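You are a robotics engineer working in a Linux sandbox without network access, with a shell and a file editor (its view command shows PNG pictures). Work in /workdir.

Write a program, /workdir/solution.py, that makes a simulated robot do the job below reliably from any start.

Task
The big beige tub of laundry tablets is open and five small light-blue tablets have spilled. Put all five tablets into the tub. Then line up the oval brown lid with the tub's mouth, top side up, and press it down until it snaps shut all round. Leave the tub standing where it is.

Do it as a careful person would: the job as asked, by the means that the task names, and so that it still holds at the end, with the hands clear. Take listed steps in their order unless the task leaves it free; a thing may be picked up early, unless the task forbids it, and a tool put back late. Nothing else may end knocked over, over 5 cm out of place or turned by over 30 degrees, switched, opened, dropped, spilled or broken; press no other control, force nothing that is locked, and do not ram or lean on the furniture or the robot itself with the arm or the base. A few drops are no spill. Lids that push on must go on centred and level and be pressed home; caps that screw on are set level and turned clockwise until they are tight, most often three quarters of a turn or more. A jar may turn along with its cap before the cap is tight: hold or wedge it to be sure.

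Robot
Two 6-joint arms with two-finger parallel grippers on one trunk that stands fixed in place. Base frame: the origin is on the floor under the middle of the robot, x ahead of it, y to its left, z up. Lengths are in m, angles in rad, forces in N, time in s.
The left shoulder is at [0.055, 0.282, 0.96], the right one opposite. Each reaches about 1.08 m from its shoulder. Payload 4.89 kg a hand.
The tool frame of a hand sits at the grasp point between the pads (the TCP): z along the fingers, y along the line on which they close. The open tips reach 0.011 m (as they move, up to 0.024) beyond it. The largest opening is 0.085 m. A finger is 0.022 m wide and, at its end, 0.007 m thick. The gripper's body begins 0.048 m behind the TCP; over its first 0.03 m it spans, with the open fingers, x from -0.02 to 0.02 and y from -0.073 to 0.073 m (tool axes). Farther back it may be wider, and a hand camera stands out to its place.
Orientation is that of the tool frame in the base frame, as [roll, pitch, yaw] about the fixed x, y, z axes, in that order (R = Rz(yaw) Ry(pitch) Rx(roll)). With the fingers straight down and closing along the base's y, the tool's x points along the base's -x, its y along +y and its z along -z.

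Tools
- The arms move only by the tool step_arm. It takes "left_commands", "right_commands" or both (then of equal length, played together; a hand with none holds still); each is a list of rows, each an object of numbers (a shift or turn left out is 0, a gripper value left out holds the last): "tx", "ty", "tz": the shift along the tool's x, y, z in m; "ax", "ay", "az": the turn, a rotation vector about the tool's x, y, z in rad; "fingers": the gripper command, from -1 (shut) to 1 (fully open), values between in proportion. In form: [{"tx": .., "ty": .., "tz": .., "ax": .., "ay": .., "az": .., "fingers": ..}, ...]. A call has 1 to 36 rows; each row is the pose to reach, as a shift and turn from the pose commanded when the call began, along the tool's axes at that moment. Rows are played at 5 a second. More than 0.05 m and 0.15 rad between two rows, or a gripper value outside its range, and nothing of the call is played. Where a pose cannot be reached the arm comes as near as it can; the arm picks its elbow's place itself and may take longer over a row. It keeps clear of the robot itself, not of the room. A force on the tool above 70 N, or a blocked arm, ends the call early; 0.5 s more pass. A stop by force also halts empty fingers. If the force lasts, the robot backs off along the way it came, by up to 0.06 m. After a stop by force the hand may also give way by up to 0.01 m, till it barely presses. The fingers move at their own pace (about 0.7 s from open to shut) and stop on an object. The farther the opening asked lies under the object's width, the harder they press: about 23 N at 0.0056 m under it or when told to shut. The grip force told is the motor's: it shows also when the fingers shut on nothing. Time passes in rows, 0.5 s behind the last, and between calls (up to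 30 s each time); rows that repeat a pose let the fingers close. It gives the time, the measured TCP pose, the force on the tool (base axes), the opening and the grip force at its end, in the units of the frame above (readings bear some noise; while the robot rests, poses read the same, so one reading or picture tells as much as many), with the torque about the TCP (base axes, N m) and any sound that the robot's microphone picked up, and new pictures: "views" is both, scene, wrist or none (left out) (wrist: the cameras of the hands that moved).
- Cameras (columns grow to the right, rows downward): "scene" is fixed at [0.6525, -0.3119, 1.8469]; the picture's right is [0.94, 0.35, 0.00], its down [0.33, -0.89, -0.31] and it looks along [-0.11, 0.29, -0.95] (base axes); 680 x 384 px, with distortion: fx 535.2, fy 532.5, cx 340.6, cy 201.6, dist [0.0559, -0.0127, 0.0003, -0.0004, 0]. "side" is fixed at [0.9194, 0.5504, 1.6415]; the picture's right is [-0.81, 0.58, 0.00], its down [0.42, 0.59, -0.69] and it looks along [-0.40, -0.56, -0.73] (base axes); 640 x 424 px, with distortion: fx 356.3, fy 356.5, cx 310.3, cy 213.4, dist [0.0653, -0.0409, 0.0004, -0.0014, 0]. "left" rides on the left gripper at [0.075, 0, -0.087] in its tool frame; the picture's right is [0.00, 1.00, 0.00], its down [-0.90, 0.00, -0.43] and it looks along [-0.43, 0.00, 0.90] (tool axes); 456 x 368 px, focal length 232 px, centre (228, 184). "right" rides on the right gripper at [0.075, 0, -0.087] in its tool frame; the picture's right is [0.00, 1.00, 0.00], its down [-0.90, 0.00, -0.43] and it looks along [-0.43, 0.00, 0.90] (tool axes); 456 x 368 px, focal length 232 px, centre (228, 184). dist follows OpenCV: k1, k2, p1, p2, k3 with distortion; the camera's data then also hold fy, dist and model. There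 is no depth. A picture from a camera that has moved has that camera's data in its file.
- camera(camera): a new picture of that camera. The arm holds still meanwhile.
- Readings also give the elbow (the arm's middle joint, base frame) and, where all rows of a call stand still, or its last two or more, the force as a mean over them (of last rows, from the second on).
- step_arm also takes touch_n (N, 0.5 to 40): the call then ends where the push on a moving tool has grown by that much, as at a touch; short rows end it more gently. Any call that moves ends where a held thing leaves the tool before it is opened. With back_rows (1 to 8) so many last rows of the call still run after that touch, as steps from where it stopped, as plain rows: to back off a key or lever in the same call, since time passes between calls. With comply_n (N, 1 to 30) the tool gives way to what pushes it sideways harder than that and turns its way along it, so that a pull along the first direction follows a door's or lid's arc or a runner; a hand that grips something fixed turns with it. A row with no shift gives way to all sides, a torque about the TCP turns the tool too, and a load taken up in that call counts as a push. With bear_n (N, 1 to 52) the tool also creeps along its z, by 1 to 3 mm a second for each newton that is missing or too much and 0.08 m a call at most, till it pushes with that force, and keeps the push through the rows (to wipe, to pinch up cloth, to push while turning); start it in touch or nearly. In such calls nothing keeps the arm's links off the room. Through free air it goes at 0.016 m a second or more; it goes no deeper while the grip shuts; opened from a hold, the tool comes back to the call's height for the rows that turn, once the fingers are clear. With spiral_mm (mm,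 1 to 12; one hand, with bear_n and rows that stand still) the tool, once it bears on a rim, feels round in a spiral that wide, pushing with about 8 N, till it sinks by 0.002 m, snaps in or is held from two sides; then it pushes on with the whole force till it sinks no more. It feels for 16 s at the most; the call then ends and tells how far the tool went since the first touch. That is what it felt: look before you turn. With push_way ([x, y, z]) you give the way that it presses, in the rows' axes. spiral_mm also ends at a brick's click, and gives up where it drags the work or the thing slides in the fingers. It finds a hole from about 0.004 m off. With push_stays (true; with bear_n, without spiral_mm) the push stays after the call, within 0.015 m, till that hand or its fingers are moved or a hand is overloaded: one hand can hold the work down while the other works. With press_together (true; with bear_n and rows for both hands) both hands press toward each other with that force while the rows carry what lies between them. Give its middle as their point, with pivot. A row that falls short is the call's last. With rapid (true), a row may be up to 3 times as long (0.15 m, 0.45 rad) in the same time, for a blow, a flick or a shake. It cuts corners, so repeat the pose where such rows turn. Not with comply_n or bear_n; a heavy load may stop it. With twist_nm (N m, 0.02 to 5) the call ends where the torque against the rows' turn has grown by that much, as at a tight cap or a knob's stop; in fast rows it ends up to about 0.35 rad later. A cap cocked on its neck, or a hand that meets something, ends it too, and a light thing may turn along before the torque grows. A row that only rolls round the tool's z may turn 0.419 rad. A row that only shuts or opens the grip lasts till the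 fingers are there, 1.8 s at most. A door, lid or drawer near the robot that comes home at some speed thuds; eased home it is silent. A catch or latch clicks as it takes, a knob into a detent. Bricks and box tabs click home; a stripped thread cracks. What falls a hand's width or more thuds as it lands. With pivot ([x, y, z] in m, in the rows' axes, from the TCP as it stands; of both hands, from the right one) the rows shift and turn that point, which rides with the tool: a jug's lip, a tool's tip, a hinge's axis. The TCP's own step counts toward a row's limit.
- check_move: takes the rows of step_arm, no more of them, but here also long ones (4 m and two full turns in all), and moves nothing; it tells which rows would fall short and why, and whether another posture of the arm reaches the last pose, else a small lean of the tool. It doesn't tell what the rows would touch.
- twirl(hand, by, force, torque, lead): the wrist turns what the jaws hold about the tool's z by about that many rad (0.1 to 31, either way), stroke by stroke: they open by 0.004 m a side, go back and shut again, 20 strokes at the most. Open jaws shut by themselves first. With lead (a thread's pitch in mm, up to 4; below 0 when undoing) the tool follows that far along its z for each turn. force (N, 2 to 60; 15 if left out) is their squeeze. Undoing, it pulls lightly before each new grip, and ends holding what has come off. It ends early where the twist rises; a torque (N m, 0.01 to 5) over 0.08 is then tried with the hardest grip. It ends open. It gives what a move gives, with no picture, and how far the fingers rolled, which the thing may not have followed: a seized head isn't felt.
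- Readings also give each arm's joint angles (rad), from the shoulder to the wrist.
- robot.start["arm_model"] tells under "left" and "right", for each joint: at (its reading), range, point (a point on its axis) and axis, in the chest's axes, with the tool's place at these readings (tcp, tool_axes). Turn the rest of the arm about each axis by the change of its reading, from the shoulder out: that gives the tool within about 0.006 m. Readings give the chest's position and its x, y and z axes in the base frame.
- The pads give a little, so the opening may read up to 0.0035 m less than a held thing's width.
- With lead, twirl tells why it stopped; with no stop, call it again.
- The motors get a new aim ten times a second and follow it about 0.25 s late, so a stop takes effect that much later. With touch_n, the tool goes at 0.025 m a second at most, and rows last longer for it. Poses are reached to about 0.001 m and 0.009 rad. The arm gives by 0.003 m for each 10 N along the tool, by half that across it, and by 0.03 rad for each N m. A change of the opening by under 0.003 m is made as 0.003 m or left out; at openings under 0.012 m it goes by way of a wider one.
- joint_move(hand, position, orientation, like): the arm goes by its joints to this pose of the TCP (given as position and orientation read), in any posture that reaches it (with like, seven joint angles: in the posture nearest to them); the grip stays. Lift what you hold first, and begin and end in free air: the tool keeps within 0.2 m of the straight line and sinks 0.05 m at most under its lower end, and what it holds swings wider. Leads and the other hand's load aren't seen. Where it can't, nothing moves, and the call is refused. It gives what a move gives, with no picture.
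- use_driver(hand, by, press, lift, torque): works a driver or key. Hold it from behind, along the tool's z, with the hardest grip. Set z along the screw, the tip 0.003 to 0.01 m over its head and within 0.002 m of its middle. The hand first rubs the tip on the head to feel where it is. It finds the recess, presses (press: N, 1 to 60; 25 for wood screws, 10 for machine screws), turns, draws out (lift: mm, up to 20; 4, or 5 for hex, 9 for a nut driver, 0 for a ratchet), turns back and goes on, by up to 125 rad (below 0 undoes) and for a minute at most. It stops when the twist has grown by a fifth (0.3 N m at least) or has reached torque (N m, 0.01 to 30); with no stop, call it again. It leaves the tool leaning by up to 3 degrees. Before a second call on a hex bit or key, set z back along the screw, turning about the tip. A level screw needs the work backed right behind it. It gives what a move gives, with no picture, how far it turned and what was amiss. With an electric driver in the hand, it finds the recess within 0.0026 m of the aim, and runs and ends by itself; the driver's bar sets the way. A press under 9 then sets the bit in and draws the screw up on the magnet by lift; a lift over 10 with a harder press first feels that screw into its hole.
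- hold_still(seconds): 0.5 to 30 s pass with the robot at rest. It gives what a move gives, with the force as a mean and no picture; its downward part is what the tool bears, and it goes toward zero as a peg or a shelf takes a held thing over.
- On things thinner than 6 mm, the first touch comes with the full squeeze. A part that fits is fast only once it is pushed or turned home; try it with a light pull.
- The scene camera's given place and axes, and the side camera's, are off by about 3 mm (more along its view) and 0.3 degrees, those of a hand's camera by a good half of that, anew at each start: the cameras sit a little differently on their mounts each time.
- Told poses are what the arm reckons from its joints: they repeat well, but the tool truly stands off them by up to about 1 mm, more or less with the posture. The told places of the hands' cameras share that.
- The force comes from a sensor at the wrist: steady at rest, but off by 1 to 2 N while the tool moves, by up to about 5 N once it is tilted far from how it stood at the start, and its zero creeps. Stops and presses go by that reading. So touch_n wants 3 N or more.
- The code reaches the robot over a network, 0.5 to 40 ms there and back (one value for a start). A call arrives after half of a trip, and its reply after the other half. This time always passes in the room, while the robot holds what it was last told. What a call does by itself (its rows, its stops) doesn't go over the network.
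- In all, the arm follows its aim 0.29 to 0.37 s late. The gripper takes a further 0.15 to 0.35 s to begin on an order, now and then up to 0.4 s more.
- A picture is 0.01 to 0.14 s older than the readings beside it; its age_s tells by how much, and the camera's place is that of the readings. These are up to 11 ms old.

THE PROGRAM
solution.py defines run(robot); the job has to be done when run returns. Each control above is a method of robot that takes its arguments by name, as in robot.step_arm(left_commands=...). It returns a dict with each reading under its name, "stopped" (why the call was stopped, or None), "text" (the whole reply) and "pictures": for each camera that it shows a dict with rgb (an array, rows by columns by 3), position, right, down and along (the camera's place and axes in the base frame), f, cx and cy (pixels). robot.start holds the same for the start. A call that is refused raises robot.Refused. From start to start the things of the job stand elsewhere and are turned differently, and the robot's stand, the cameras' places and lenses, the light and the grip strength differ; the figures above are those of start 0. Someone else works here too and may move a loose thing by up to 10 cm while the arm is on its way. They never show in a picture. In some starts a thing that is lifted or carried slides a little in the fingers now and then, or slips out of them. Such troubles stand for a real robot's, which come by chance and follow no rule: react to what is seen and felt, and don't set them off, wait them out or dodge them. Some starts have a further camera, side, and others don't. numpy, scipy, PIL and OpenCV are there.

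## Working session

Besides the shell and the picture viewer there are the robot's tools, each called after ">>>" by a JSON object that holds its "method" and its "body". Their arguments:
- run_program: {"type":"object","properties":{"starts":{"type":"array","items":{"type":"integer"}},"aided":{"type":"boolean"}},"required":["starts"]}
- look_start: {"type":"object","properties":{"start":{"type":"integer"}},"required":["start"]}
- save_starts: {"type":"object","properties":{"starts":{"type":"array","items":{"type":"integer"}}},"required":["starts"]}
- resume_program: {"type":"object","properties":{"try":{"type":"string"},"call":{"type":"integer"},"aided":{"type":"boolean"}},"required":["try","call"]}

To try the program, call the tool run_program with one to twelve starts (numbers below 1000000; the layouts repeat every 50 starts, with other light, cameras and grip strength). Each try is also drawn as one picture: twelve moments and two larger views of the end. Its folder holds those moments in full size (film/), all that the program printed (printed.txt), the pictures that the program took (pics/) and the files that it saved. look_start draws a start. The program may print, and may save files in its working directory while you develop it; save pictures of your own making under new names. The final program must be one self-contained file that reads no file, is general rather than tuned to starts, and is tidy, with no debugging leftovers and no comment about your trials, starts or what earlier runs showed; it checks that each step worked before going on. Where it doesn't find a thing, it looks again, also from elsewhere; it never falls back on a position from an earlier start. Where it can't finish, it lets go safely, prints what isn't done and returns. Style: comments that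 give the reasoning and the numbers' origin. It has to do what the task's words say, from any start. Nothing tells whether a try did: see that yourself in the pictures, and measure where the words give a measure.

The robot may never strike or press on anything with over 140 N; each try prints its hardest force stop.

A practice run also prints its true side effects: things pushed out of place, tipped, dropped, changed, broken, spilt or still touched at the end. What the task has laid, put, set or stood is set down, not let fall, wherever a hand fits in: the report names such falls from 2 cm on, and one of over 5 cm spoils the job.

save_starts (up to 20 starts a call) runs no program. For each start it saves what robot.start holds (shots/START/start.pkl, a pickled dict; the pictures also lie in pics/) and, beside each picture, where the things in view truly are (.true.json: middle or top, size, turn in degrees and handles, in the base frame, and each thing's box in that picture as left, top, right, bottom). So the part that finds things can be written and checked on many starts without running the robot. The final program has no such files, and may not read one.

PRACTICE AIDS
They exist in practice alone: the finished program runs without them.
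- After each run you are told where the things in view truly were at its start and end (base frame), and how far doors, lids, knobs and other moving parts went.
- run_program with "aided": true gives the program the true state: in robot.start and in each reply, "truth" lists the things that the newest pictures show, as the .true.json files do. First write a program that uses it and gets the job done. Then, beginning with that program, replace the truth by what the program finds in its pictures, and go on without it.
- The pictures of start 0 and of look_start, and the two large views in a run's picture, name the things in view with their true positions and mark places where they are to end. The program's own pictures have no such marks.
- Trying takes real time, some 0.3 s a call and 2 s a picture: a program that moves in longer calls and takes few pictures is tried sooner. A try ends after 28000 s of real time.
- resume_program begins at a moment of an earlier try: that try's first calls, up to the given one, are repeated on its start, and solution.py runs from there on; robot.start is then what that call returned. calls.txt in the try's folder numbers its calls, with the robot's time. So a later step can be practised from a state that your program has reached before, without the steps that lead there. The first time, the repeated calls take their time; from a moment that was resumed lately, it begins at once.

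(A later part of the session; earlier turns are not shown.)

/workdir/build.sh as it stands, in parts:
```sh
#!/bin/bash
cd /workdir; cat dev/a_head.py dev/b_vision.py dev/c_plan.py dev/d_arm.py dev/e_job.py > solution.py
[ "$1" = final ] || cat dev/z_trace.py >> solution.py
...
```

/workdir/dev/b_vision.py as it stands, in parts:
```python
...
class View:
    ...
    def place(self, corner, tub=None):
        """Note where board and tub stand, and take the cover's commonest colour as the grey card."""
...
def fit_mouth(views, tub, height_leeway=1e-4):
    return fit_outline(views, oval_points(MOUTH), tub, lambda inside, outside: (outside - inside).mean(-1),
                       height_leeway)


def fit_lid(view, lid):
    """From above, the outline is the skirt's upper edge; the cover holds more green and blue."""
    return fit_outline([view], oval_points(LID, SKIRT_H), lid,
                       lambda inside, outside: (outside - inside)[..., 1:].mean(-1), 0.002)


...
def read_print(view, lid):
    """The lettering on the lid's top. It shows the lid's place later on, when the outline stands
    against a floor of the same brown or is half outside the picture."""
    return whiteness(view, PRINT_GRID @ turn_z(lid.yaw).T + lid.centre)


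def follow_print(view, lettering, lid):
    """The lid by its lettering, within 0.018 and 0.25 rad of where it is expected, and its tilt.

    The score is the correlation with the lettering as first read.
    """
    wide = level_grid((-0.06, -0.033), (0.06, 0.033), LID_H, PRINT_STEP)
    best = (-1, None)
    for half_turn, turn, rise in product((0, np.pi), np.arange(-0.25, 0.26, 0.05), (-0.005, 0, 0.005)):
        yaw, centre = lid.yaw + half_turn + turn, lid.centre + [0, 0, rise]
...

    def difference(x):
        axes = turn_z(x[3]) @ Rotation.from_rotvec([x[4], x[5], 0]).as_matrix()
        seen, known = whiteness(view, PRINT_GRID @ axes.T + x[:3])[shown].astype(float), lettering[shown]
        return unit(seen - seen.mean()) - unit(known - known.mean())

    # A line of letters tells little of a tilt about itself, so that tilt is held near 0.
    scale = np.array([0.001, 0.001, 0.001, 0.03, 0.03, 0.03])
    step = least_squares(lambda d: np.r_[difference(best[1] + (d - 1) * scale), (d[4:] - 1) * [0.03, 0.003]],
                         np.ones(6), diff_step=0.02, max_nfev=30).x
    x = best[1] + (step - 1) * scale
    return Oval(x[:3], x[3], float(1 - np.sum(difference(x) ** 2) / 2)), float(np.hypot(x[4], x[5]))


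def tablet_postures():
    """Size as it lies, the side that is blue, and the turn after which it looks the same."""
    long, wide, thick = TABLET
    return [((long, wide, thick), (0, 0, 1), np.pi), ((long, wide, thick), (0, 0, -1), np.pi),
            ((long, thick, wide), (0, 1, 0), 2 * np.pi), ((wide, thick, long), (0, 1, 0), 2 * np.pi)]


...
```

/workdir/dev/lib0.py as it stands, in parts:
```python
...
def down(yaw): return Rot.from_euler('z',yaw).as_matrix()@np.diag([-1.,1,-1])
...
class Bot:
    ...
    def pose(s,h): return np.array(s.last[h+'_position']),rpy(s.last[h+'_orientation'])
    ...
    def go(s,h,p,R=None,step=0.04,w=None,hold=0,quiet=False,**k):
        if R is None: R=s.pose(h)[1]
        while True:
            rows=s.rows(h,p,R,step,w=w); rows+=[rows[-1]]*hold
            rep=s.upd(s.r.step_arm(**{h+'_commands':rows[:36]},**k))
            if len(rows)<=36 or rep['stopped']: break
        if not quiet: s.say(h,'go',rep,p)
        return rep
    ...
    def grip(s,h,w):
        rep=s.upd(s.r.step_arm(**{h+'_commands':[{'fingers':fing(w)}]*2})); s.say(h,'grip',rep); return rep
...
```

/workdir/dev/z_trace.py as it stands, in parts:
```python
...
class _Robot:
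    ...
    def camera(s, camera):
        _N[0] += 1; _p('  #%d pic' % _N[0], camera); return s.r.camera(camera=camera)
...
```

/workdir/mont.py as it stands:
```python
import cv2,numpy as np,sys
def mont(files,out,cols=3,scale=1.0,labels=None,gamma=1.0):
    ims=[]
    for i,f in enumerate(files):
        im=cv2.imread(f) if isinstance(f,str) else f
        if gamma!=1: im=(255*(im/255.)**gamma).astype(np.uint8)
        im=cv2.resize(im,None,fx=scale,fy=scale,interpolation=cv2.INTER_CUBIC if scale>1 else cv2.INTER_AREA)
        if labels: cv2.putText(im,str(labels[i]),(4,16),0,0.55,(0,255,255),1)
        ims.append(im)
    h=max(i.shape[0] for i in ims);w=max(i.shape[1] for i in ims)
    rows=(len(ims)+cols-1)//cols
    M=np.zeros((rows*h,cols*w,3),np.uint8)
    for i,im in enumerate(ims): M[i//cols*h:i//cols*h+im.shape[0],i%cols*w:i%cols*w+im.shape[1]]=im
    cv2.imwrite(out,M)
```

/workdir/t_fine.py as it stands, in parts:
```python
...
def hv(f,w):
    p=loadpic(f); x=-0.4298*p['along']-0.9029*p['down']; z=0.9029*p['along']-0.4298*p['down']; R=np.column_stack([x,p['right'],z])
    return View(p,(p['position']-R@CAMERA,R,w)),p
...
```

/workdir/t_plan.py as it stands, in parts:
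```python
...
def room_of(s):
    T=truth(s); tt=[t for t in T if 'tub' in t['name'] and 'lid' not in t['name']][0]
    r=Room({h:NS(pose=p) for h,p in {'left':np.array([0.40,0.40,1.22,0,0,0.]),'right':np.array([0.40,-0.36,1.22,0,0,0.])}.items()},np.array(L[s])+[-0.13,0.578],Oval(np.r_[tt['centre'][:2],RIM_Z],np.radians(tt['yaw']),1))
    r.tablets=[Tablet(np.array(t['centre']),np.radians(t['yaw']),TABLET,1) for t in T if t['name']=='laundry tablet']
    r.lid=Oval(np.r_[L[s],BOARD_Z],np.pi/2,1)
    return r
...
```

```bash
cd /workdir && ls runs/012_start1/pics | grep png | tail -9 | tr '\n' ' '; cat > t_fine3.py <<'EOF'
from t_fine import *
import inspect
src=open('dev/b_vision.py').read(); src=src[src.index('def follow_print'):src.index('def tablet_postures')]
def variant(w): 
    g=dict(globals()); exec(src.replace('[0.03, 0.003]',str(w)),g); return g['follow_print']
for s,lidpic,mouthpic,pics in ((1,'runs/011_start1/pics/092_right.png','runs/011_start1/pics/089_right.png',sorted(glob.glob('runs/012_start1/pics/*right.png'))[-7:]+['runs/011_start1/pics/107_right.png']),
    (0,'runs/005_start0/pics/005_right.png',None,['runs/007_start0/pics/%03d_right.png'%n for n in(56,58,91)])):
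    r=room_of(s); v,p=hv(lidpic,0.085); v.place(r.corner,r.tub); l=fit_lid(v,r.lid); print('lid',l); pr=read_print(v,l)
    if mouthpic:
        v,p=hv(mouthpic,0.085); print('mouth',fit_mouth([v],fit_mouth([v],r.tub),0.002))
    for f in pics:
        v,p=hv(f,0.085); out=[]
        for w in([0.03,0.003],[1,1]):
            l,t=variant(w)(v,pr,r.tub); out.append((l.centre.round(4).tolist(),round(np.degrees(l.yaw),1),round(l.score,3),round(t,3)))
        o=fit_lid(v,l)
        print(f[-13:],v.hand[0].round(4),out,'outline',o.centre.round(4),round(o.score,2))
EOF
python t_fine3.py | sed 's/np.float64//g'
```

```text
105_right.png 107_right.png 109_right.png 111_right.png 114_right.png 116_right.png 118_right.png lid Oval(centre=array([ 0.70057792, -0.30057734,  0.76732134]), yaw=(1.5665977220060923), score=0.825)
mouth Oval(centre=array([ 0.79171077, -0.05401558,  0.98016928]), yaw=(-2.1745578506020955), score=0.95)
105_right.png [ 0.7549 -0.1081  0.9981] [([0.7926, -0.0548, 0.9848], (55.3), 0.938, 0.026), ([0.7928, -0.0552, 0.9846], (55.3), 0.939, 0.0)] outline [ 0.7928 -0.0548  0.9846] 0.88
107_right.png [ 0.7549 -0.1081  0.9981] [([0.7914, -0.053, 0.981], (62.9), 0.94, 0.047), ([0.7922, -0.0535, 0.9808], (62.9), 0.941, 0.0)] outline [ 0.7923 -0.0534  0.9809] 0.88
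109_right.png [ 0.7549 -0.1081  0.9981] [([0.7916, -0.0531, 0.981], (62.9), 0.94, 0.037), ([0.7922, -0.0535, 0.9808], (62.9), 0.94, 0.0)] outline [ 0.7923 -0.0534  0.9809] 0.89
111_right.png [ 0.7549 -0.1081  0.9981] [([0.7915, -0.0531, 0.981], (62.9), 0.94, 0.042), ([0.7921, -0.0535, 0.9808], (62.9), 0.941, 0.0)] outline [ 0.7923 -0.0533  0.9809] 0.88
114_right.png [ 0.7549 -0.1081  0.9981] [([0.7916, -0.0531, 0.981], (62.9), 0.94, 0.038), ([0.7922, -0.0535, 0.9808], (62.9), 0.941, 0.0)] outline [ 0.7923 -0.0534  0.9809] 0.86
116_right.png [ 0.7546 -0.1073  1.0222] [([0.7915, -0.0528, 0.981], (63.0), 0.958, 0.034), ([0.7919, -0.0533, 0.9808], (63.0), 0.958, 0.0)] outline [ 0.7919 -0.0533  0.9808] 0.81
118_right.png [ 0.7545 -0.1073  1.0221] [([0.7916, -0.0528, 0.981], (63.0), 0.958, 0.028), ([0.7919, -0.0532, 0.9808], (63.0), 0.958, 0.0)] outline [ 0.7919 -0.0533  0.9808] 0.81
107_right.png [ 0.7735 -0.0801  1.0573] [([0.7918, -0.054, 0.9806], (63.1), 0.994, 0.007), ([0.7919, -0.0538, 0.9808], (63.1), 0.994, 0.0)] outline [ 0.7917 -0.054   0.9807] 0.88
lid Oval(centre=array([ 0.64990138, -0.24883097,  0.76423353]), yaw=(1.571284280625903), score=0.7777777777777778)
056_right.png [ 0.6209 -0.0893  0.9951] [([0.6215, -0.0248, 0.9784], (91.0), 0.954, 0.045), ([0.6207, -0.0249, 0.9783], (91.0), 0.954, 0.0)] outline [ 0.6202 -0.0239  0.9788] 0.62
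058_right.png [ 0.6202 -0.0894  1.0507] [([0.6214, -0.0253, 0.9781], (91.0), 0.978, 0.031), ([0.6208, -0.025, 0.9783], (91.0), 0.977, 0.0)] outline [ 0.6211 -0.025   0.9777] 0.64
091_right.png [ 0.6189 -0.0244  1.0782] [([0.6204, -0.0258, 0.9767], (91.1), 0.987, 0.011), ([0.6204, -0.0252, 0.9775], (91.1), 0.987, 0.0)] outline [ 0.6205 -0.0254  0.9769] 0.88
```

```bash
cd /workdir && cat > dev/e6.py <<'EOF'
def tr(robot,cam='right'):
    rep=robot.camera(camera=cam)
    T={t['name']:t for t in rep.get('truth',[])}; l=T.get('tablet tub lid'); t=T.get('laundry tablet tub')
    return (np.round((np.array(l['centre'])-[0.7925,-0.052,0.99])*1000,1).tolist(),l['yaw'],l.get('tilt'),t and (t['centre'][:2],t['yaw']))
def run(robot):
    b=Bot(robot); b.say=lambda *a:None
    R=down(np.radians(-125)); c=np.array([0.7925,-0.052,0]); base=c-0.0645*R[:,0]
    def at(dx,dy,z):
        p=base+R[:,0]*dx-R[:,1]*dy+[0,0,z]
        for k in range(3):
            b.go('right',p,R,step=0.003,hold=1)
            if np.linalg.norm(b.pose('right')[0]-p)<0.0005: break
    b.grip('right',0.085); print('open',tr(robot))
    for dx,dy,z in ((0,0,0.9955),(0,0.0015,0.9955),(0,-0.0015,0.9955),(0.0015,0,0.9955),(0,0.0015,0.998),(0,-0.0015,0.998),(0,0,0.998),(0,0.001,0.9945),(0,-0.001,0.9945)):
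        at(0,0,0.9942); r=b.grip('right',0.071); a=tr(robot); w=r['right_grip_width']
        at(0,0,1.003); at(dx,dy,1.003); at(dx,dy,z); h=tr(robot); F=b.last['right_ft_force']
        r=b.grip('right',0.085); print((dx,dy,z),'pinched',a[:3],w,'held',h[:3],F,'open',tr(robot),[l for l in r['text'].split('\n') if 'heard' in l])
EOF
cat dev/lib0.py dev/e6.py > solution.py
```

```text
(no output)
```

>>> {"method": "resume_program", "body": {"try": "runs/011_start1", "call": 81, "aided": true}}

```text
start 1: the program ran to its end; ended at 298 s after 117 calls; force stops 0; side effects: none; picture: runs/013_start1/film.png
truly, at the start (base frame, m): laundry tablet middle [0.727, 0.174, 0.775], turned 3.0 degrees; laundry tablet tub middle [0.792, -0.052, 0.872], turned -125.0 degrees; laundry tablet middle [0.815, 0.146, 0.775], turned -141.0 degrees; laundry tablet middle [0.62, 0.244, 0.775], turned -124.0 degrees; laundry tablet middle [0.629, 0.03, 0.775], turned -25.0 degrees; laundry tablet middle [0.624, 0.125, 0.775], turned 89.0 degrees
truly, at the end (base frame, m): laundry tablet tub middle [0.795, -0.051, 0.872], turned -123.0 degrees; tablet tub lid middle [0.794, -0.042, 0.988], turned -115.0 degrees; ironing board middle [0.745, -0.236, 0.743], turned -90.0 degrees; iron dial middle [1.006, -0.08, 0.821], turned to 180.0 degrees (shut 0.0, open 180.0); cordless iron middle [1.007, -0.08, 0.858], turned 21.0 degrees; iron box middle [1.013, -0.175, 0.787], turned -87.0 degrees; iron box flap middle [1.019, -0.295, 0.867], turned to 11.9 degrees (shut 0.0, open 150.0); iron box lid middle [1.103, -0.17, 0.931], turned to 100.0 degrees (shut 0.0, open 110.0); clothes peg jaw middle [0.754, -0.424, 0.771], turned to -0.0 degrees (shut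 0.0, open 18.0); clothes peg jaw middle [0.837, -0.419, 0.771], turned to -0.0 degrees (shut 0.0, open 18.0); clothes peg middle [0.757, -0.432, 0.771], turned 35.0 degrees; clothes peg jaw middle [0.768, -0.439, 0.781], turned to -0.0 degrees (shut 0.0, open 18.0); clothes peg middle [0.839, -0.428, 0.771], turned 27.0 degrees; clothes peg middle [0.762, -0.439, 0.771], turned -145.0 degrees; clothes peg middle [0.764, -0.447, 0.781], turned -13.0 degrees; clothes peg jaw middle [0.849, -0.437, 0.781], turned to -0.0 degrees (shut 0.0, open 18.0)
truly, parts that move: iron dial turns from 0 (shut) to 180 (open) degrees: 180 at the start, 180 to 180 on the way, 180 at the end; iron box flap turns from 0 (shut) to 150 (open) degrees: 11.9 at the start, 11.9 to 11.9 on the way, 11.9 at the end; iron box lid turns from 0 (shut) to 110 (open) degrees: 100 at the start, 100 to 100 on the way, 100 at the end; clothes peg jaw turns from 0 (shut) to 18 (open) degrees: -0 at the start, -0 to -0 on the way, -0 at the end; clothes peg jaw turns from 0 (shut) to 18 (open) degrees: -0 at the start, -0 to -0 on the way, -0 at the end; clothes peg jaw turns from 0 (shut) to 18 (open) degrees: -0 at the start, -0 to -0 on the way, -0 at the end; clothes peg jaw turns from 0 (shut) to 18 (open) degrees: -0 at the start, -0 to -0 on the way, -0 at the end
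open ([-0.5, 0.0, 0.0], -117.0, 0, ([0.793, -0.053], -125.0))
(0, 0, 0.9955) pinched ([-1.5, 7.0, 2.0], -114.0, 2) 0.0745 held ([0.5, 8.0, -2.0], -114.0, 0) [-0.4, -0.3, 1.3] open ([0.5, 8.0, -2.0], -114.0, 0, ([0.795, -0.051], -123.0)) []
(0, 0.0015, 0.9955) pinched ([0.5, 8.0, -2.0], -114.0, 0) 0.0713 held ([0.5, 9.0, -2.0], -115.0, 0) [-0.1, -0.6, 0.7] open ([0.5, 9.0, -2.0], -115.0, 0, ([0.795, -0.051], -123.0)) []
(0, -0.0015, 0.9955) pinched ([0.5, 9.0, -2.0], -115.0, 0) 0.0713 held ([1.5, 9.0, -2.0], -115.0, 0) [-0.7, -1.2, 0.3] open ([1.5, 9.0, -2.0], -115.0, 0, ([0.795, -0.051], -123.0)) []
(0.0015, 0, 0.9955) pinched ([1.5, 9.0, -2.0], -115.0, 0) 0.0713 held ([1.5, 9.0, -2.0], -115.0, 0) [-0.4, -0.7, 0.8] open ([1.5, 9.0, -2.0], -115.0, 0, ([0.795, -0.051], -123.0)) []
(0, 0.0015, 0.998) pinched ([1.5, 9.0, -2.0], -115.0, 0) 0.0713 held ([0.5, 10.0, -2.0], -115.0, 0) [-0.1, -0.6, 0.9] open ([0.5, 10.0, -2.0], -115.0, 0, ([0.795, -0.051], -123.0)) []
(0, -0.0015, 0.998) pinched ([0.5, 10.0, -2.0], -115.0, 0) 0.0713 held ([1.5, 10.0, -2.0], -115.0, 0) [0.2, -0.8, 1.7] open ([1.5, 10.0, -2.0], -115.0, 0, ([0.795, -0.051], -123.0)) []
(0, 0, 0.998) pinched ([1.5, 10.0, -2.0], -115.0, 0) 0.0713 held ([1.5, 10.0, -2.0], -115.0, 0) [0.2, -0.4, 0.8] open ([1.5, 10.0, -2.0], -115.0, 0, ([0.795, -0.051], -123.0)) []
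(0, 0.001, 0.9945) pinched ([1.5, 10.0, -2.0], -115.0, 0) 0.0713 held ([1.5, 10.0, -2.0], -115.0, 0) [-0.2, -0.3, 0.4] open ([1.5, 10.0, -2.0], -115.0, 0, ([0.795, -0.051], -123.0)) []
(0, -0.001, 0.9945) pinched ([1.5, 10.0, -2.0], -115.0, 0) 0.0713 held ([1.5, 10.0, -2.0], -115.0, 0) [-0.1, -1.1, 1.2] open ([1.5, 10.0, -2.0], -115.0, 0, ([0.795, -0.051], -123.0)) []
```

```bash
cd /workdir && ls && ls dev runs && cat build.sh && wc -l dev/*.py && cat dev/a_head.py
```

```text
__pycache__
build.sh
col.py
dev
geo.py
lids.pkl
meas.py
meas2.py
mont.py
pics
pr.sh
runs
shots
solution.py
start0
summ.py
t_boxes.py
t_coarse.py
t_draw.py
t_fine.py
t_fine2.py
t_fine3.py
t_hard.py
t_lid.py
t_plan.py
v
dev:
a_head.py
b_vision.py
c_plan.py
d_arm.py
e1.py
e2.py
e3.py
e4.py
e5.py
e6.py
e_job.py
lib0.py
z_trace.py

runs:
002_start1
005_start0
006_start0
007_start0
008_start0
009_start0
010_start0
011_start0
011_start1
012_start1
013_start1
#!/bin/bash
cd /workdir; cat dev/a_head.py dev/b_vision.py dev/c_plan.py dev/d_arm.py dev/e_job.py > solution.py
[ "$1" = final ] || cat dev/z_trace.py >> solution.py
python -m py_compile solution.py && wc -l solution.py
   86 dev/a_head.py
  380 dev/b_vision.py
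  338 dev/c_plan.py
   86 dev/d_arm.py
   21 dev/e1.py
   20 dev/e2.py
   42 dev/e3.py
   34 dev/e4.py
   12 dev/e5.py
   17 dev/e6.py
  385 dev/e_job.py
   44 dev/lib0.py
   43 dev/z_trace.py
 1508 total
"""Put five laundry tablets into their tub, set the oval lid on it and press it shut.

The fixed cameras find the things roughly, the hand cameras measure them from close by just
before each grasp or release, and every path is checked against a model of arm, tub and room.
Lengths are in m, angles in rad, forces in N; places are in the base frame unless said otherwise.
"""
from collections import namedtuple
from itertools import product

import cv2
import numpy as np
from scipy.ndimage import map_coordinates
from scipy.optimize import least_squares
from scipy.spatial import cKDTree
from scipy.spatial.transform import Rotation

# ------------------------------------------------------------------------------------------------
# Sizes of the things, measured in close pictures. Where they stand is found anew at each run.
# ------------------------------------------------------------------------------------------------
BOARD_Z = 0.766                     # top of the ironing board
TABLE_Z = 0.720                     # top of the table under it
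BOARD_SIZE = (0.333, 1.03)          # along x and y; it lies square to the robot
RIM_Z = BOARD_Z + 0.212
OVAL_POWER = 2.6                    # tub and lid are superellipses of this power
MOUTH = (0.0676, 0.0455)            # half axes of the rim's inner edge
TUB_PROFILE = np.array([            # height, half length and half width of the barrel's outside
    [BOARD_Z, 0.088, 0.058], [0.80, 0.098, 0.066], [0.86, 0.108, 0.073],
    [0.92, 0.104, 0.070], [RIM_Z, 0.071, 0.048]])
LID = (0.074, 0.050)                # half axes of the lid's upright skirt
LID_TOP = (0.050, 0.033)            # half axes of its flat top
SKIRT_H, LID_H = 0.008, 0.020
TABLET = (0.038, 0.028, 0.018)      # a blue layer on a white one
TABLET_COUNT = 5

# Other things in the room, as boxes (x0, x1, y0, y1, top) from the board's near left corner.
FURNISHINGS = np.array([
    [0.358, 0.53, -0.63, -0.290, 0.862],    # the iron's carton
    [0.366, 0.53, -0.38, -0.338, 0.905],    # the iron's handle, which slopes up and away
    [0.388, 0.53, -0.38, -0.338, 0.940],
    [0.415, 0.53, -0.42, -0.300, 0.975],    # the iron's body
    [0.460, 0.53, -0.41, -0.310, 1.015],
    [0.520, 0.66, -0.64, -0.280, 0.980],    # the carton's open flap
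    [0.350, 0.70, -1.20, -0.80, 1.080],     # bottles
    [0.150, 0.34, -0.97, -0.69, 0.800],     # clothes pegs
    [0.250, 0.62, 0.07, 0.27, 0.800],       # the iron's dock
    [-0.300, -0.16, -0.86, -0.74, 1.090],   # handles of broom and dustpan
    [0.680, 0.90, -1.50, 1.50, 2.000]])     # the wall

Oval = namedtuple("Oval", "centre yaw score")           # centre: of the mouth, of the lid's base
Tablet = namedtuple("Tablet", "centre yaw size score")  # size: along yaw, across it, upright


def turn_z(yaw):
    c, s = np.cos(yaw), np.sin(yaw)
    return np.array([[c, -s, 0], [s, c, 0], [0, 0, 1.0]])


def wrap(angle, period=2 * np.pi):
    return (angle + period / 2) % period - period / 2


def unit(v):
    return v / np.linalg.norm(v, axis=-1, keepdims=True)


def apart(a, b):
    """Distance seen from above."""
    return float(np.hypot(a[0] - b[0], a[1] - b[1]))


def oval_radius(u, v, a, b):
    """1 on the oval, less inside it."""
    return (np.abs(u / a) ** OVAL_POWER + np.abs(v / b) ** OVAL_POWER) ** (1 / OVAL_POWER)


def oval_points(axes, height=0.0, count=120):
    t = np.linspace(0, 2 * np.pi, count, endpoint=False)
    r = 1 / oval_radius(np.cos(t), np.sin(t), *axes)
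    return np.column_stack([r * np.cos(t), r * np.sin(t), np.full(count, height)])


def tip_reach(opening):
    """How far the finger tips stand beyond the TCP, as felt on a flat top at each opening."""
    return np.interp(opening, [0.0, 0.028, 0.05, 0.07, 0.085], [0.024, 0.0235, 0.0208, 0.016, 0.011])
```

```bash
cd /workdir && cat dev/b_vision.py
```

```text
# ------------------------------------------------------------------------------------------------
# Seeing
# ------------------------------------------------------------------------------------------------
LIGHT, RED, GREEN = 0, 1, 2


class View:
    """One picture, as log brightness, log(red / blue) and excess green.

    Once placed in the room, all three are 0 on the board's grey cover, whatever the light and the camera.
    """

    def __init__(self, picture, hand=None):
        self.position = np.array(picture["position"], float)
        self.axes = np.column_stack([picture["right"], picture["down"], picture["along"]])
        self.focal = np.array([picture["f"], picture.get("fy", picture["f"])], float)
        self.middle = np.array([picture["cx"], picture["cy"]]) - 0.5    # as an array index
        self.dist = picture.get("dist")
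        self.hand = hand                                                # TCP, tool axes, opening
        self.corner = self.tub = None
        self.rgb = cv2.GaussianBlur(np.asarray(picture["rgb"], np.float32), (0, 0), 0.6) + 3
        r, g, b = np.moveaxis(np.log(self.rgb), -1, 0)
        self.colour = np.dstack([(r + g + b) / 3, r - b, g - (r + b) / 2])

    def project(self, points):
        q = (np.asarray(points) - self.position) @ self.axes
        depth = np.maximum(q[..., 2], 1e-3)
        x, y = q[..., 0] / depth, q[..., 1] / depth
        if self.dist is not None:
            k1, k2, p1, p2, k3 = self.dist
            r2 = np.minimum(x * x + y * y, 1.5)     # the polynomial folds back far outside
            k = 1 + r2 * (k1 + r2 * (k2 + r2 * k3))
            x, y = (x * k + 2 * p1 * x * y + p2 * (r2 + 2 * x * x),
                    y * k + p1 * (r2 + 2 * y * y) + 2 * p2 * x * y)
        return np.stack([x, y], -1) * self.focal + self.middle

    def shows(self, points):
        """Which points are in the picture, and not hidden by the hand or by anything known."""
        points = np.asarray(points)
        uv = self.project(points)
        seen = ((uv > 2) & (uv < np.array(self.rgb.shape[1::-1]) - 3)).all(-1)
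        if self.hand is not None:
            # The gripper is a slab about its x = 0 plane: see where each ray crosses its faces.
            tcp, axes, opening = self.hand
            eye, q = (self.position - tcp) @ axes, (points - tcp) @ axes
            for face in (0.012, -0.012):
                t = (eye[0] - face) / np.maximum(eye[0] - q[..., 0], 1e-6)
                y, z = eye[1] + t * (q[..., 1] - eye[1]), eye[2] + t * (q[..., 2] - eye[2])
                fingers = (z < tip_reach(opening) + 0.003) & (np.abs(y) > opening / 2 - 0.003)
                seen &= ~((t < 1) & (fingers | (z < -0.047)))
        if self.corner is not None:
            seen &= ~behind_furnishings(self.corner, self.position, points)
        if self.tub is not None:
            seen &= ~behind_tub(self.tub, self.position, points)
        return seen

    def sample(self, points):
        uv = self.project(points).astype(np.float32)
        return cv2.remap(self.colour, uv[..., 0], uv[..., 1], cv2.INTER_LINEAR, borderMode=cv2.BORDER_REPLICATE)

    def place(self, corner, tub=None):
        """Note where board and tub stand, and take the cover's commonest colour as the grey card."""
        self.corner, self.tub = corner, tub
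        points = level_grid(corner + [0.01, -0.68], corner + [0.32, -0.01], BOARD_Z, 0.003)
        colours = self.sample(points)[self.shows(points)]
        if len(colours) < 200:
            colours = self.colour[::4, ::4].reshape(-1, 3)
        self.colour -= np.median(colours[colours[:, LIGHT] >= np.percentile(colours[:, LIGHT], 35)], axis=0)
        return self


def behind_tub(tub, eye, points):
    """Whether the ray from the eye to each point passes through the tub."""
    e, q = ((p - tub.centre) @ turn_z(tub.yaw) for p in (eye, points))
    hidden = False
    for z in np.linspace(BOARD_Z + 0.02, RIM_Z, 9):
        a, b = (np.interp(z, TUB_PROFILE[:, 0], TUB_PROFILE[:, k]) for k in (1, 2))
        t = (eye[..., 2] - z) / (eye[..., 2] - points[..., 2])
        u, v = (e[..., k] + t * (q[..., k] - e[..., k]) for k in (0, 1))
        hidden = hidden | ((oval_radius(u, v, a, b) < 1) & (t > 0) & (t < 0.98))
    return hidden


def behind_furnishings(corner, eye, points):
    """Whether the ray from the eye to each point meets one of the boxes, the wall apart."""
    hidden, ray = False, points - eye + 1e-9
    for x0, x1, y0, y1, top in FURNISHINGS[:-1]:
        a, b = ((np.array([corner[0] + x, corner[1] + y, z]) - eye) / ray for x, y, z in ((x0, y0, 0), (x1, y1, top)))
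        enters, leaves = np.minimum(a, b).max(-1), np.maximum(a, b).min(-1)
        hidden = hidden | ((enters < leaves) & (enters < 1) & (leaves > 0))
    return hidden


def level_grid(low, high, z, step):
    """Points on a level plane; the first index runs along x, the second along y."""
    x, y = (low[k] + step * np.arange(round((high[k] - low[k]) / step) + 1) for k in (0, 1))
    return np.stack(np.broadcast_arrays(x[:, None], y[None, :], z), -1)


def ramp(value, none, full):
    return np.clip((value - none) / (full - none), 0, 1)


def interpolate(image, uv):
    return map_coordinates(image, (uv[..., 1], uv[..., 0]), order=1, mode="nearest")


def correlate(image, kernel):
    return cv2.filter2D(image.astype(np.float32), -1, kernel.astype(np.float32), borderType=cv2.BORDER_CONSTANT)


def find_board(views):
    """The board's near left corner: its cover is brighter than the table along three edges."""
    step = 0.003
    points = level_grid((0.3, -0.6), (1.2, 0.8), BOARD_Z, step)
    width, length = round(BOARD_SIZE[0] / step), round(0.6 / step)
    total = 0
    for view in views:
        light, seen = view.sample(points)[..., LIGHT], view.shows(points)
        rise = [np.clip(np.roll(light, -2, k) - np.roll(light, 2, k), -0.15, 0.15)
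                * (np.roll(seen, -2, k) & np.roll(seen, 2, k)) for k in (0, 1)]
        long_edge = cv2.blur(rise[0], (length, 1), anchor=(length - 1, 0), borderType=cv2.BORDER_CONSTANT)
        end_edge = cv2.blur(rise[1], (1, width), anchor=(0, 0), borderType=cv2.BORDER_CONSTANT)
        total = total + long_edge - np.roll(long_edge, -width, 0) - end_edge
    total = total[:-width]
    i, j = np.unravel_index(total.argmax(), total.shape)
    return points[i, j, :2] if total[i, j] > 0.15 else None


def find_oval(views, belongs, axes, z, low, high):
    """The best place and turn for an oval patch with none of its colour around it.

    belongs maps colours to 0..1. The score is 1 for a perfect patch seen whole in all views.
    """
    step, half = 0.003, 32
    points = level_grid(np.array(low) - half * step, np.array(high) + half * step, z, step)
    seen = [view.shows(points) for view in views]
    votes = sum((belongs(view.sample(points)) - 0.5) * s for view, s in zip(views, seen))
    votes = votes / np.maximum(sum(s.astype(int) for s in seen), 1)
    offsets = level_grid([-half * step] * 2, [half * step] * 2, 0, step)
    best = Oval(None, 0, -1)
    for yaw in np.radians(np.arange(0, 180, 6)):
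        q = offsets @ turn_z(yaw)
        r = oval_radius(q[..., 0], q[..., 1], *axes)
        inside, around = r < 0.97, (r > 1.03) & (r < 1.25)
        score = correlate(votes, inside / inside.sum() - around / around.sum())[half:-half, half:-half]
        i, j = np.unravel_index(score.argmax(), score.shape)
        if score[i, j] > best.score:
            best = Oval(points[i + half, j + half], yaw, float(score[i, j]))
    return best


def dark(colour):
    """The tub's inside has under half the cover's brightness."""
    return ramp(colour[..., LIGHT], -0.4, -0.75)


def brown(colour):
    """The lid's redness is about 0.44, less where it shines; the tub is brighter and greener."""
    return (ramp(colour[..., RED], 0.08, 0.22) * ramp(colour[..., LIGHT], -0.05, -0.25)
            * ramp(colour[..., GREEN], 0.05, 0.01))


def blue(colour):
    """The tablets' redness is about -0.45; the cover's blue-grey flowers reach -0.15."""
    return ramp(colour[..., RED], -0.14, -0.32) * ramp(colour[..., GREEN], 0.0, 0.06)


def fit_outline(views, outline, oval, contrast, height_leeway):
    """Move a level outline onto the edges in the pictures.

    contrast rates the step from the colour just inside an edge to that just outside. The score is
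    the part of the visible outline that ends on an edge, or 0 where too little of it shows.
    """
    x = first = np.r_[oval.centre, oval.yaw]
    leeway = np.array([0.02, 0.02, height_leeway, 0.2])
    for reach in (0.008, 0.004, 0.0015, 0.001):     # searched to either side of the outline
        edges = []
        for view in views:
            points = outline @ turn_z(x[3]).T + x[:3]
            uv = view.project(points)
            normal = unit(np.roll(uv, -1, 0) - np.roll(uv, 1, 0))[:, ::-1] * [1, -1]
            normal *= np.sign(np.sum((uv - uv.mean(0)) * normal))
            pixels = max(2.0, reach * view.focal[0] / np.linalg.norm(x[:3] - view.position))
            along = np.arange(-pixels - 1, pixels + 1.01, 0.25)
            q = uv[:, None] + normal[:, None] * along[:, None]
            rgb = np.stack([interpolate(view.rgb[..., k], q) for k in range(3)], -1)
            steps = contrast(rgb[:, :-8], rgb[:, 8:])
            shown = view.shows(points)
            found = shown & (steps.max(1) > 0.06 * rgb[:, :4].mean((1, 2)))
            edges.append((view, found, uv + normal * along[steps.argmax(1) + 4, None], normal, shown))

        def misses(x):
            points = outline @ turn_z(x[3]).T + x[:3]
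            return np.concatenate([((view.project(points) - at) * normal).sum(1)[found]
                                   for view, found, at, normal, _ in edges])

        def cost(x):
            # Edges of other things are outliers; the leeway holds what the edges leave open.
            miss = misses(x) / max(0.4, pixels / 5)
            return np.r_[np.sign(miss) * np.sqrt(np.log1p(miss ** 2)), (x - first) / leeway]

        x = least_squares(cost, x, x_scale=leeway, max_nfev=25).x
    shown = sum(edge[-1].sum() for edge in edges)
    score = (np.abs(misses(x)) < 0.8).sum() / shown if shown > 0.3 * len(outline) else 0.0
    return Oval(x[:3], x[3], float(score))


def fit_mouth(views, tub, height_leeway=1e-4):
    return fit_outline(views, oval_points(MOUTH), tub, lambda inside, outside: (outside - inside).mean(-1),
                       height_leeway)


def fit_lid(view, lid):
    """From above, the outline is the skirt's upper edge; the cover holds more green and blue."""
    return fit_outline([view], oval_points(LID, SKIRT_H), lid,
                       lambda inside, outside: (outside - inside)[..., 1:].mean(-1), 0.002)


def find_tub(views, corner):
    """The tub's mouth, a dark oval at the rim's height; None where it does not show."""
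    tub = find_oval(views, dark, MOUTH, RIM_Z, corner + [0.02, -0.75], corner + [0.32, -0.02])
    if tub.score < 0.4:
        return None
    tub = fit_mouth(views, fit_mouth(views, tub))
    return tub if tub.score > 0.3 else None


def find_lid(views, base_z, low, high):
    lid = find_oval(views, brown, LID, base_z + SKIRT_H, low, high)
    return lid._replace(centre=lid.centre - [0, 0, SKIRT_H]) if lid.score > 0.45 else None


PRINT_STEP = 0.0006     # about a pixel in a close look
PRINT_GRID = level_grid((-0.042, -0.015), (0.042, 0.015), LID_H, PRINT_STEP)


def whiteness(view, points):
    """Brightness over that of the surroundings, which drops the gloss and the shadows."""
    light = interpolate(view.colour[..., LIGHT], view.project(points))
    return light - cv2.GaussianBlur(light, (0, 0), 8)


def read_print(view, lid):
    """The lettering on the lid's top. It shows the lid's place later on, when the outline stands
    against a floor of the same brown or is half outside the picture."""
    return whiteness(view, PRINT_GRID @ turn_z(lid.yaw).T + lid.centre)


def follow_print(view, lettering, lid):
    """The lid by its lettering, within 0.018 and 0.25 rad of where it is expected, and its tilt.

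    The score is the correlation with the lettering as first read.
    """
    wide = level_grid((-0.06, -0.033), (0.06, 0.033), LID_H, PRINT_STEP)
    best = (-1, None)
    for half_turn, turn, rise in product((0, np.pi), np.arange(-0.25, 0.26, 0.05), (-0.005, 0, 0.005)):
        yaw, centre = lid.yaw + half_turn + turn, lid.centre + [0, 0, rise]
        seen = whiteness(view, wide @ turn_z(yaw).T + centre)
        _, score, _, (j, i) = cv2.minMaxLoc(cv2.matchTemplate(seen, lettering, cv2.TM_CCOEFF_NORMED))
        if score > best[0]:
            best = (score, np.r_[centre + turn_z(yaw) @ (wide[i, j] - PRINT_GRID[0, 0]), yaw, 0, 0])

    shown = view.shows(PRINT_GRID @ turn_z(best[1][3]).T + best[1][:3])
    shown = cv2.erode(shown.astype(np.uint8), np.ones((15, 15))) > 0
    if shown.mean() < 0.4:
        return lid._replace(score=0.0), 0.0

    def difference(x):
        axes = turn_z(x[3]) @ Rotation.from_rotvec([x[4], x[5], 0]).as_matrix()
        seen, known = whiteness(view, PRINT_GRID @ axes.T + x[:3])[shown].astype(float), lettering[shown]
        return unit(seen - seen.mean()) - unit(known - known.mean())

    # A line of letters tells little of a tilt about itself, so that tilt is held near 0.
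    scale = np.array([0.001, 0.001, 0.001, 0.03, 0.03, 0.03])
    step = least_squares(lambda d: np.r_[difference(best[1] + (d - 1) * scale), (d[4:] - 1) * [0.03, 0.003]],
                         np.ones(6), diff_step=0.02, max_nfev=30).x
    x = best[1] + (step - 1) * scale
    return Oval(x[:3], x[3], float(1 - np.sum(difference(x) ** 2) / 2)), float(np.hypot(x[4], x[5]))


def tablet_postures():
    """Size as it lies, the side that is blue, and the turn after which it looks the same."""
    long, wide, thick = TABLET
    return [((long, wide, thick), (0, 0, 1), np.pi), ((long, wide, thick), (0, 0, -1), np.pi),
            ((long, thick, wide), (0, 1, 0), 2 * np.pi), ((wide, thick, long), (0, 1, 0), 2 * np.pi)]


def draw_tablet(eye, size, blue_side, yaw, step, half):
    """Masks of a tablet's blue faces, white top and white sides, as cast from the eye onto the
    level plane through its middle. eye is given from that middle."""
    size, blue_side, axes = np.array(size), np.array(blue_side), turn_z(yaw)
    layer = size * (1 - 0.5 * np.abs(blue_side))
    corners = np.array(list(product((-0.5, 0.5), repeat=3)))
    image = np.zeros((4 * (2 * half + 1),) * 2, np.uint8)

    def paint(points, value):
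        points = points @ axes.T
        cast = eye[:2] + (points[:, :2] - eye[:2]) * (eye[2] / (eye[2] - points[:, 2:]))
        pixels = np.round(16 * (4 * (cast[:, ::-1] / step + half) + 1.5)).astype(np.int32)
        cv2.fillConvexPoly(image, cv2.convexHull(pixels), value, shift=4)

    nearer = 1 if eye @ axes @ blue_side > 0 else -1
    for side in (-nearer, nearer):
        box = corners * layer + side * blue_side * size / 4
        paint(box, 1 if side > 0 else 3)
        if side < 0:
            paint(box[corners[:, 2] > 0], 2)
    return [cv2.resize((image == k).astype(np.float32), None, fx=0.25, fy=0.25, interpolation=cv2.INTER_AREA)
            for k in (1, 2, 3)]


def fit_tablet(view, near, floor, step):
    """The tablet that best explains the blue and white round a place, lying any way up.

    The score is 1 where every face has its colour and no blue is left over beside it.
    """
    half, slack = round(0.04 / step), round(0.024 / step)

    def best_of(place, size, blue_side, yaws, slack):
        span = (half + slack) * step
        points = level_grid(place[:2] - span, place[:2] + span, floor + size[2] / 2, step)
        colour, seen = view.sample(points), view.shows(points)
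        is_blue = blue(colour)
        cover = np.percentile(colour[..., LIGHT][seen], 60) if seen.any() else 0
        is_white = ramp(colour[..., LIGHT] - cover, 0.03, 0.13) * ramp(np.abs(colour[..., RED]), 0.25, 0.15)
        # White differs less from the cover than blue does, so it counts less.
        evidence = [((2 * is_blue - 1) * seen).astype(np.float32),
                    ((0.5 * (2 * is_white - 1) - is_blue) * seen).astype(np.float32),
                    (-is_blue * seen).astype(np.float32)]
        eye = view.position - [place[0], place[1], floor + size[2] / 2]
        fits = []
        for yaw in yaws:
            masks = draw_tablet(eye, size, blue_side, yaw, step, half)
            gain = sum(cv2.matchTemplate(e, m, cv2.TM_CCORR) for e, m in zip(evidence, masks))
            i, j = np.unravel_index(gain.argmax(), gain.shape)
            score = gain[i, j] / (masks[0].sum() + 0.5 * masks[1].sum())
            fits.append((gain[i, j], Tablet(points[i + half, j + half], yaw, size, float(score)), blue_side))
        return max(fits, key=lambda fit: fit[0])

    rough = [best_of(near, size, side, np.arange(0, period, np.radians(12)), slack)
             for size, side, period in tablet_postures()]
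    fine = [best_of(t.centre, t.size, side, t.yaw + np.radians(np.arange(-10, 11, 2)), 4)
            for _, t, side in sorted(rough, key=lambda fit: -fit[0])[:2]]
    return max(fine, key=lambda fit: fit[0])[1]


def floor_under(place, corner):
    x, y = place[0] - corner[0], corner[1] - place[1]
    return BOARD_Z if 0 < x < BOARD_SIZE[0] + 0.005 and 0 < y < BOARD_SIZE[1] else TABLE_Z


def blue_spots(view, low, high, z):
    """Middles of the blue patches that could be a tablet, or the blue edge of an upturned one."""
    step = 0.0015
    points = level_grid(low, high, z, step)
    mask = (blue(view.sample(points)) > 0.5) & view.shows(points)
    count, labels, stats, _ = cv2.connectedComponentsWithStats(mask.astype(np.uint8))
    face = TABLET[0] * TABLET[1] / step ** 2
    return [points[labels == k].mean(0) for k in range(1, count) if 0.05 < stats[k, cv2.CC_STAT_AREA] / face < 4]


def find_tablets(view):
    """The tablets that a picture shows on the board or on the table beside it."""
    corner, eye, found = view.corner, view.position, []
    for spot in blue_spots(view, corner + [-0.03, -0.85], corner + [0.5, 0.2], BOARD_Z + 0.012):
        floor = floor_under(spot, corner)
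        spot = eye + (spot - eye) * (eye[2] - floor - 0.012) / (eye[2] - spot[2])
        if view.shows(spot):
            found.append(fit_tablet(view, spot, floor, 0.001 if np.linalg.norm(spot - eye) < 0.22 else 0.002))
    return distinct(sorted((tablet for tablet in found if tablet.score > 0.33), key=lambda t: -t.score))


def distinct(tablets):
    """Of sightings too close together to be two tablets, keep the first."""
    kept = []
    for tablet in tablets:
        if all(apart(tablet.centre, other.centre) > 0.024 for other in kept):
            kept.append(tablet)
    return kept
```

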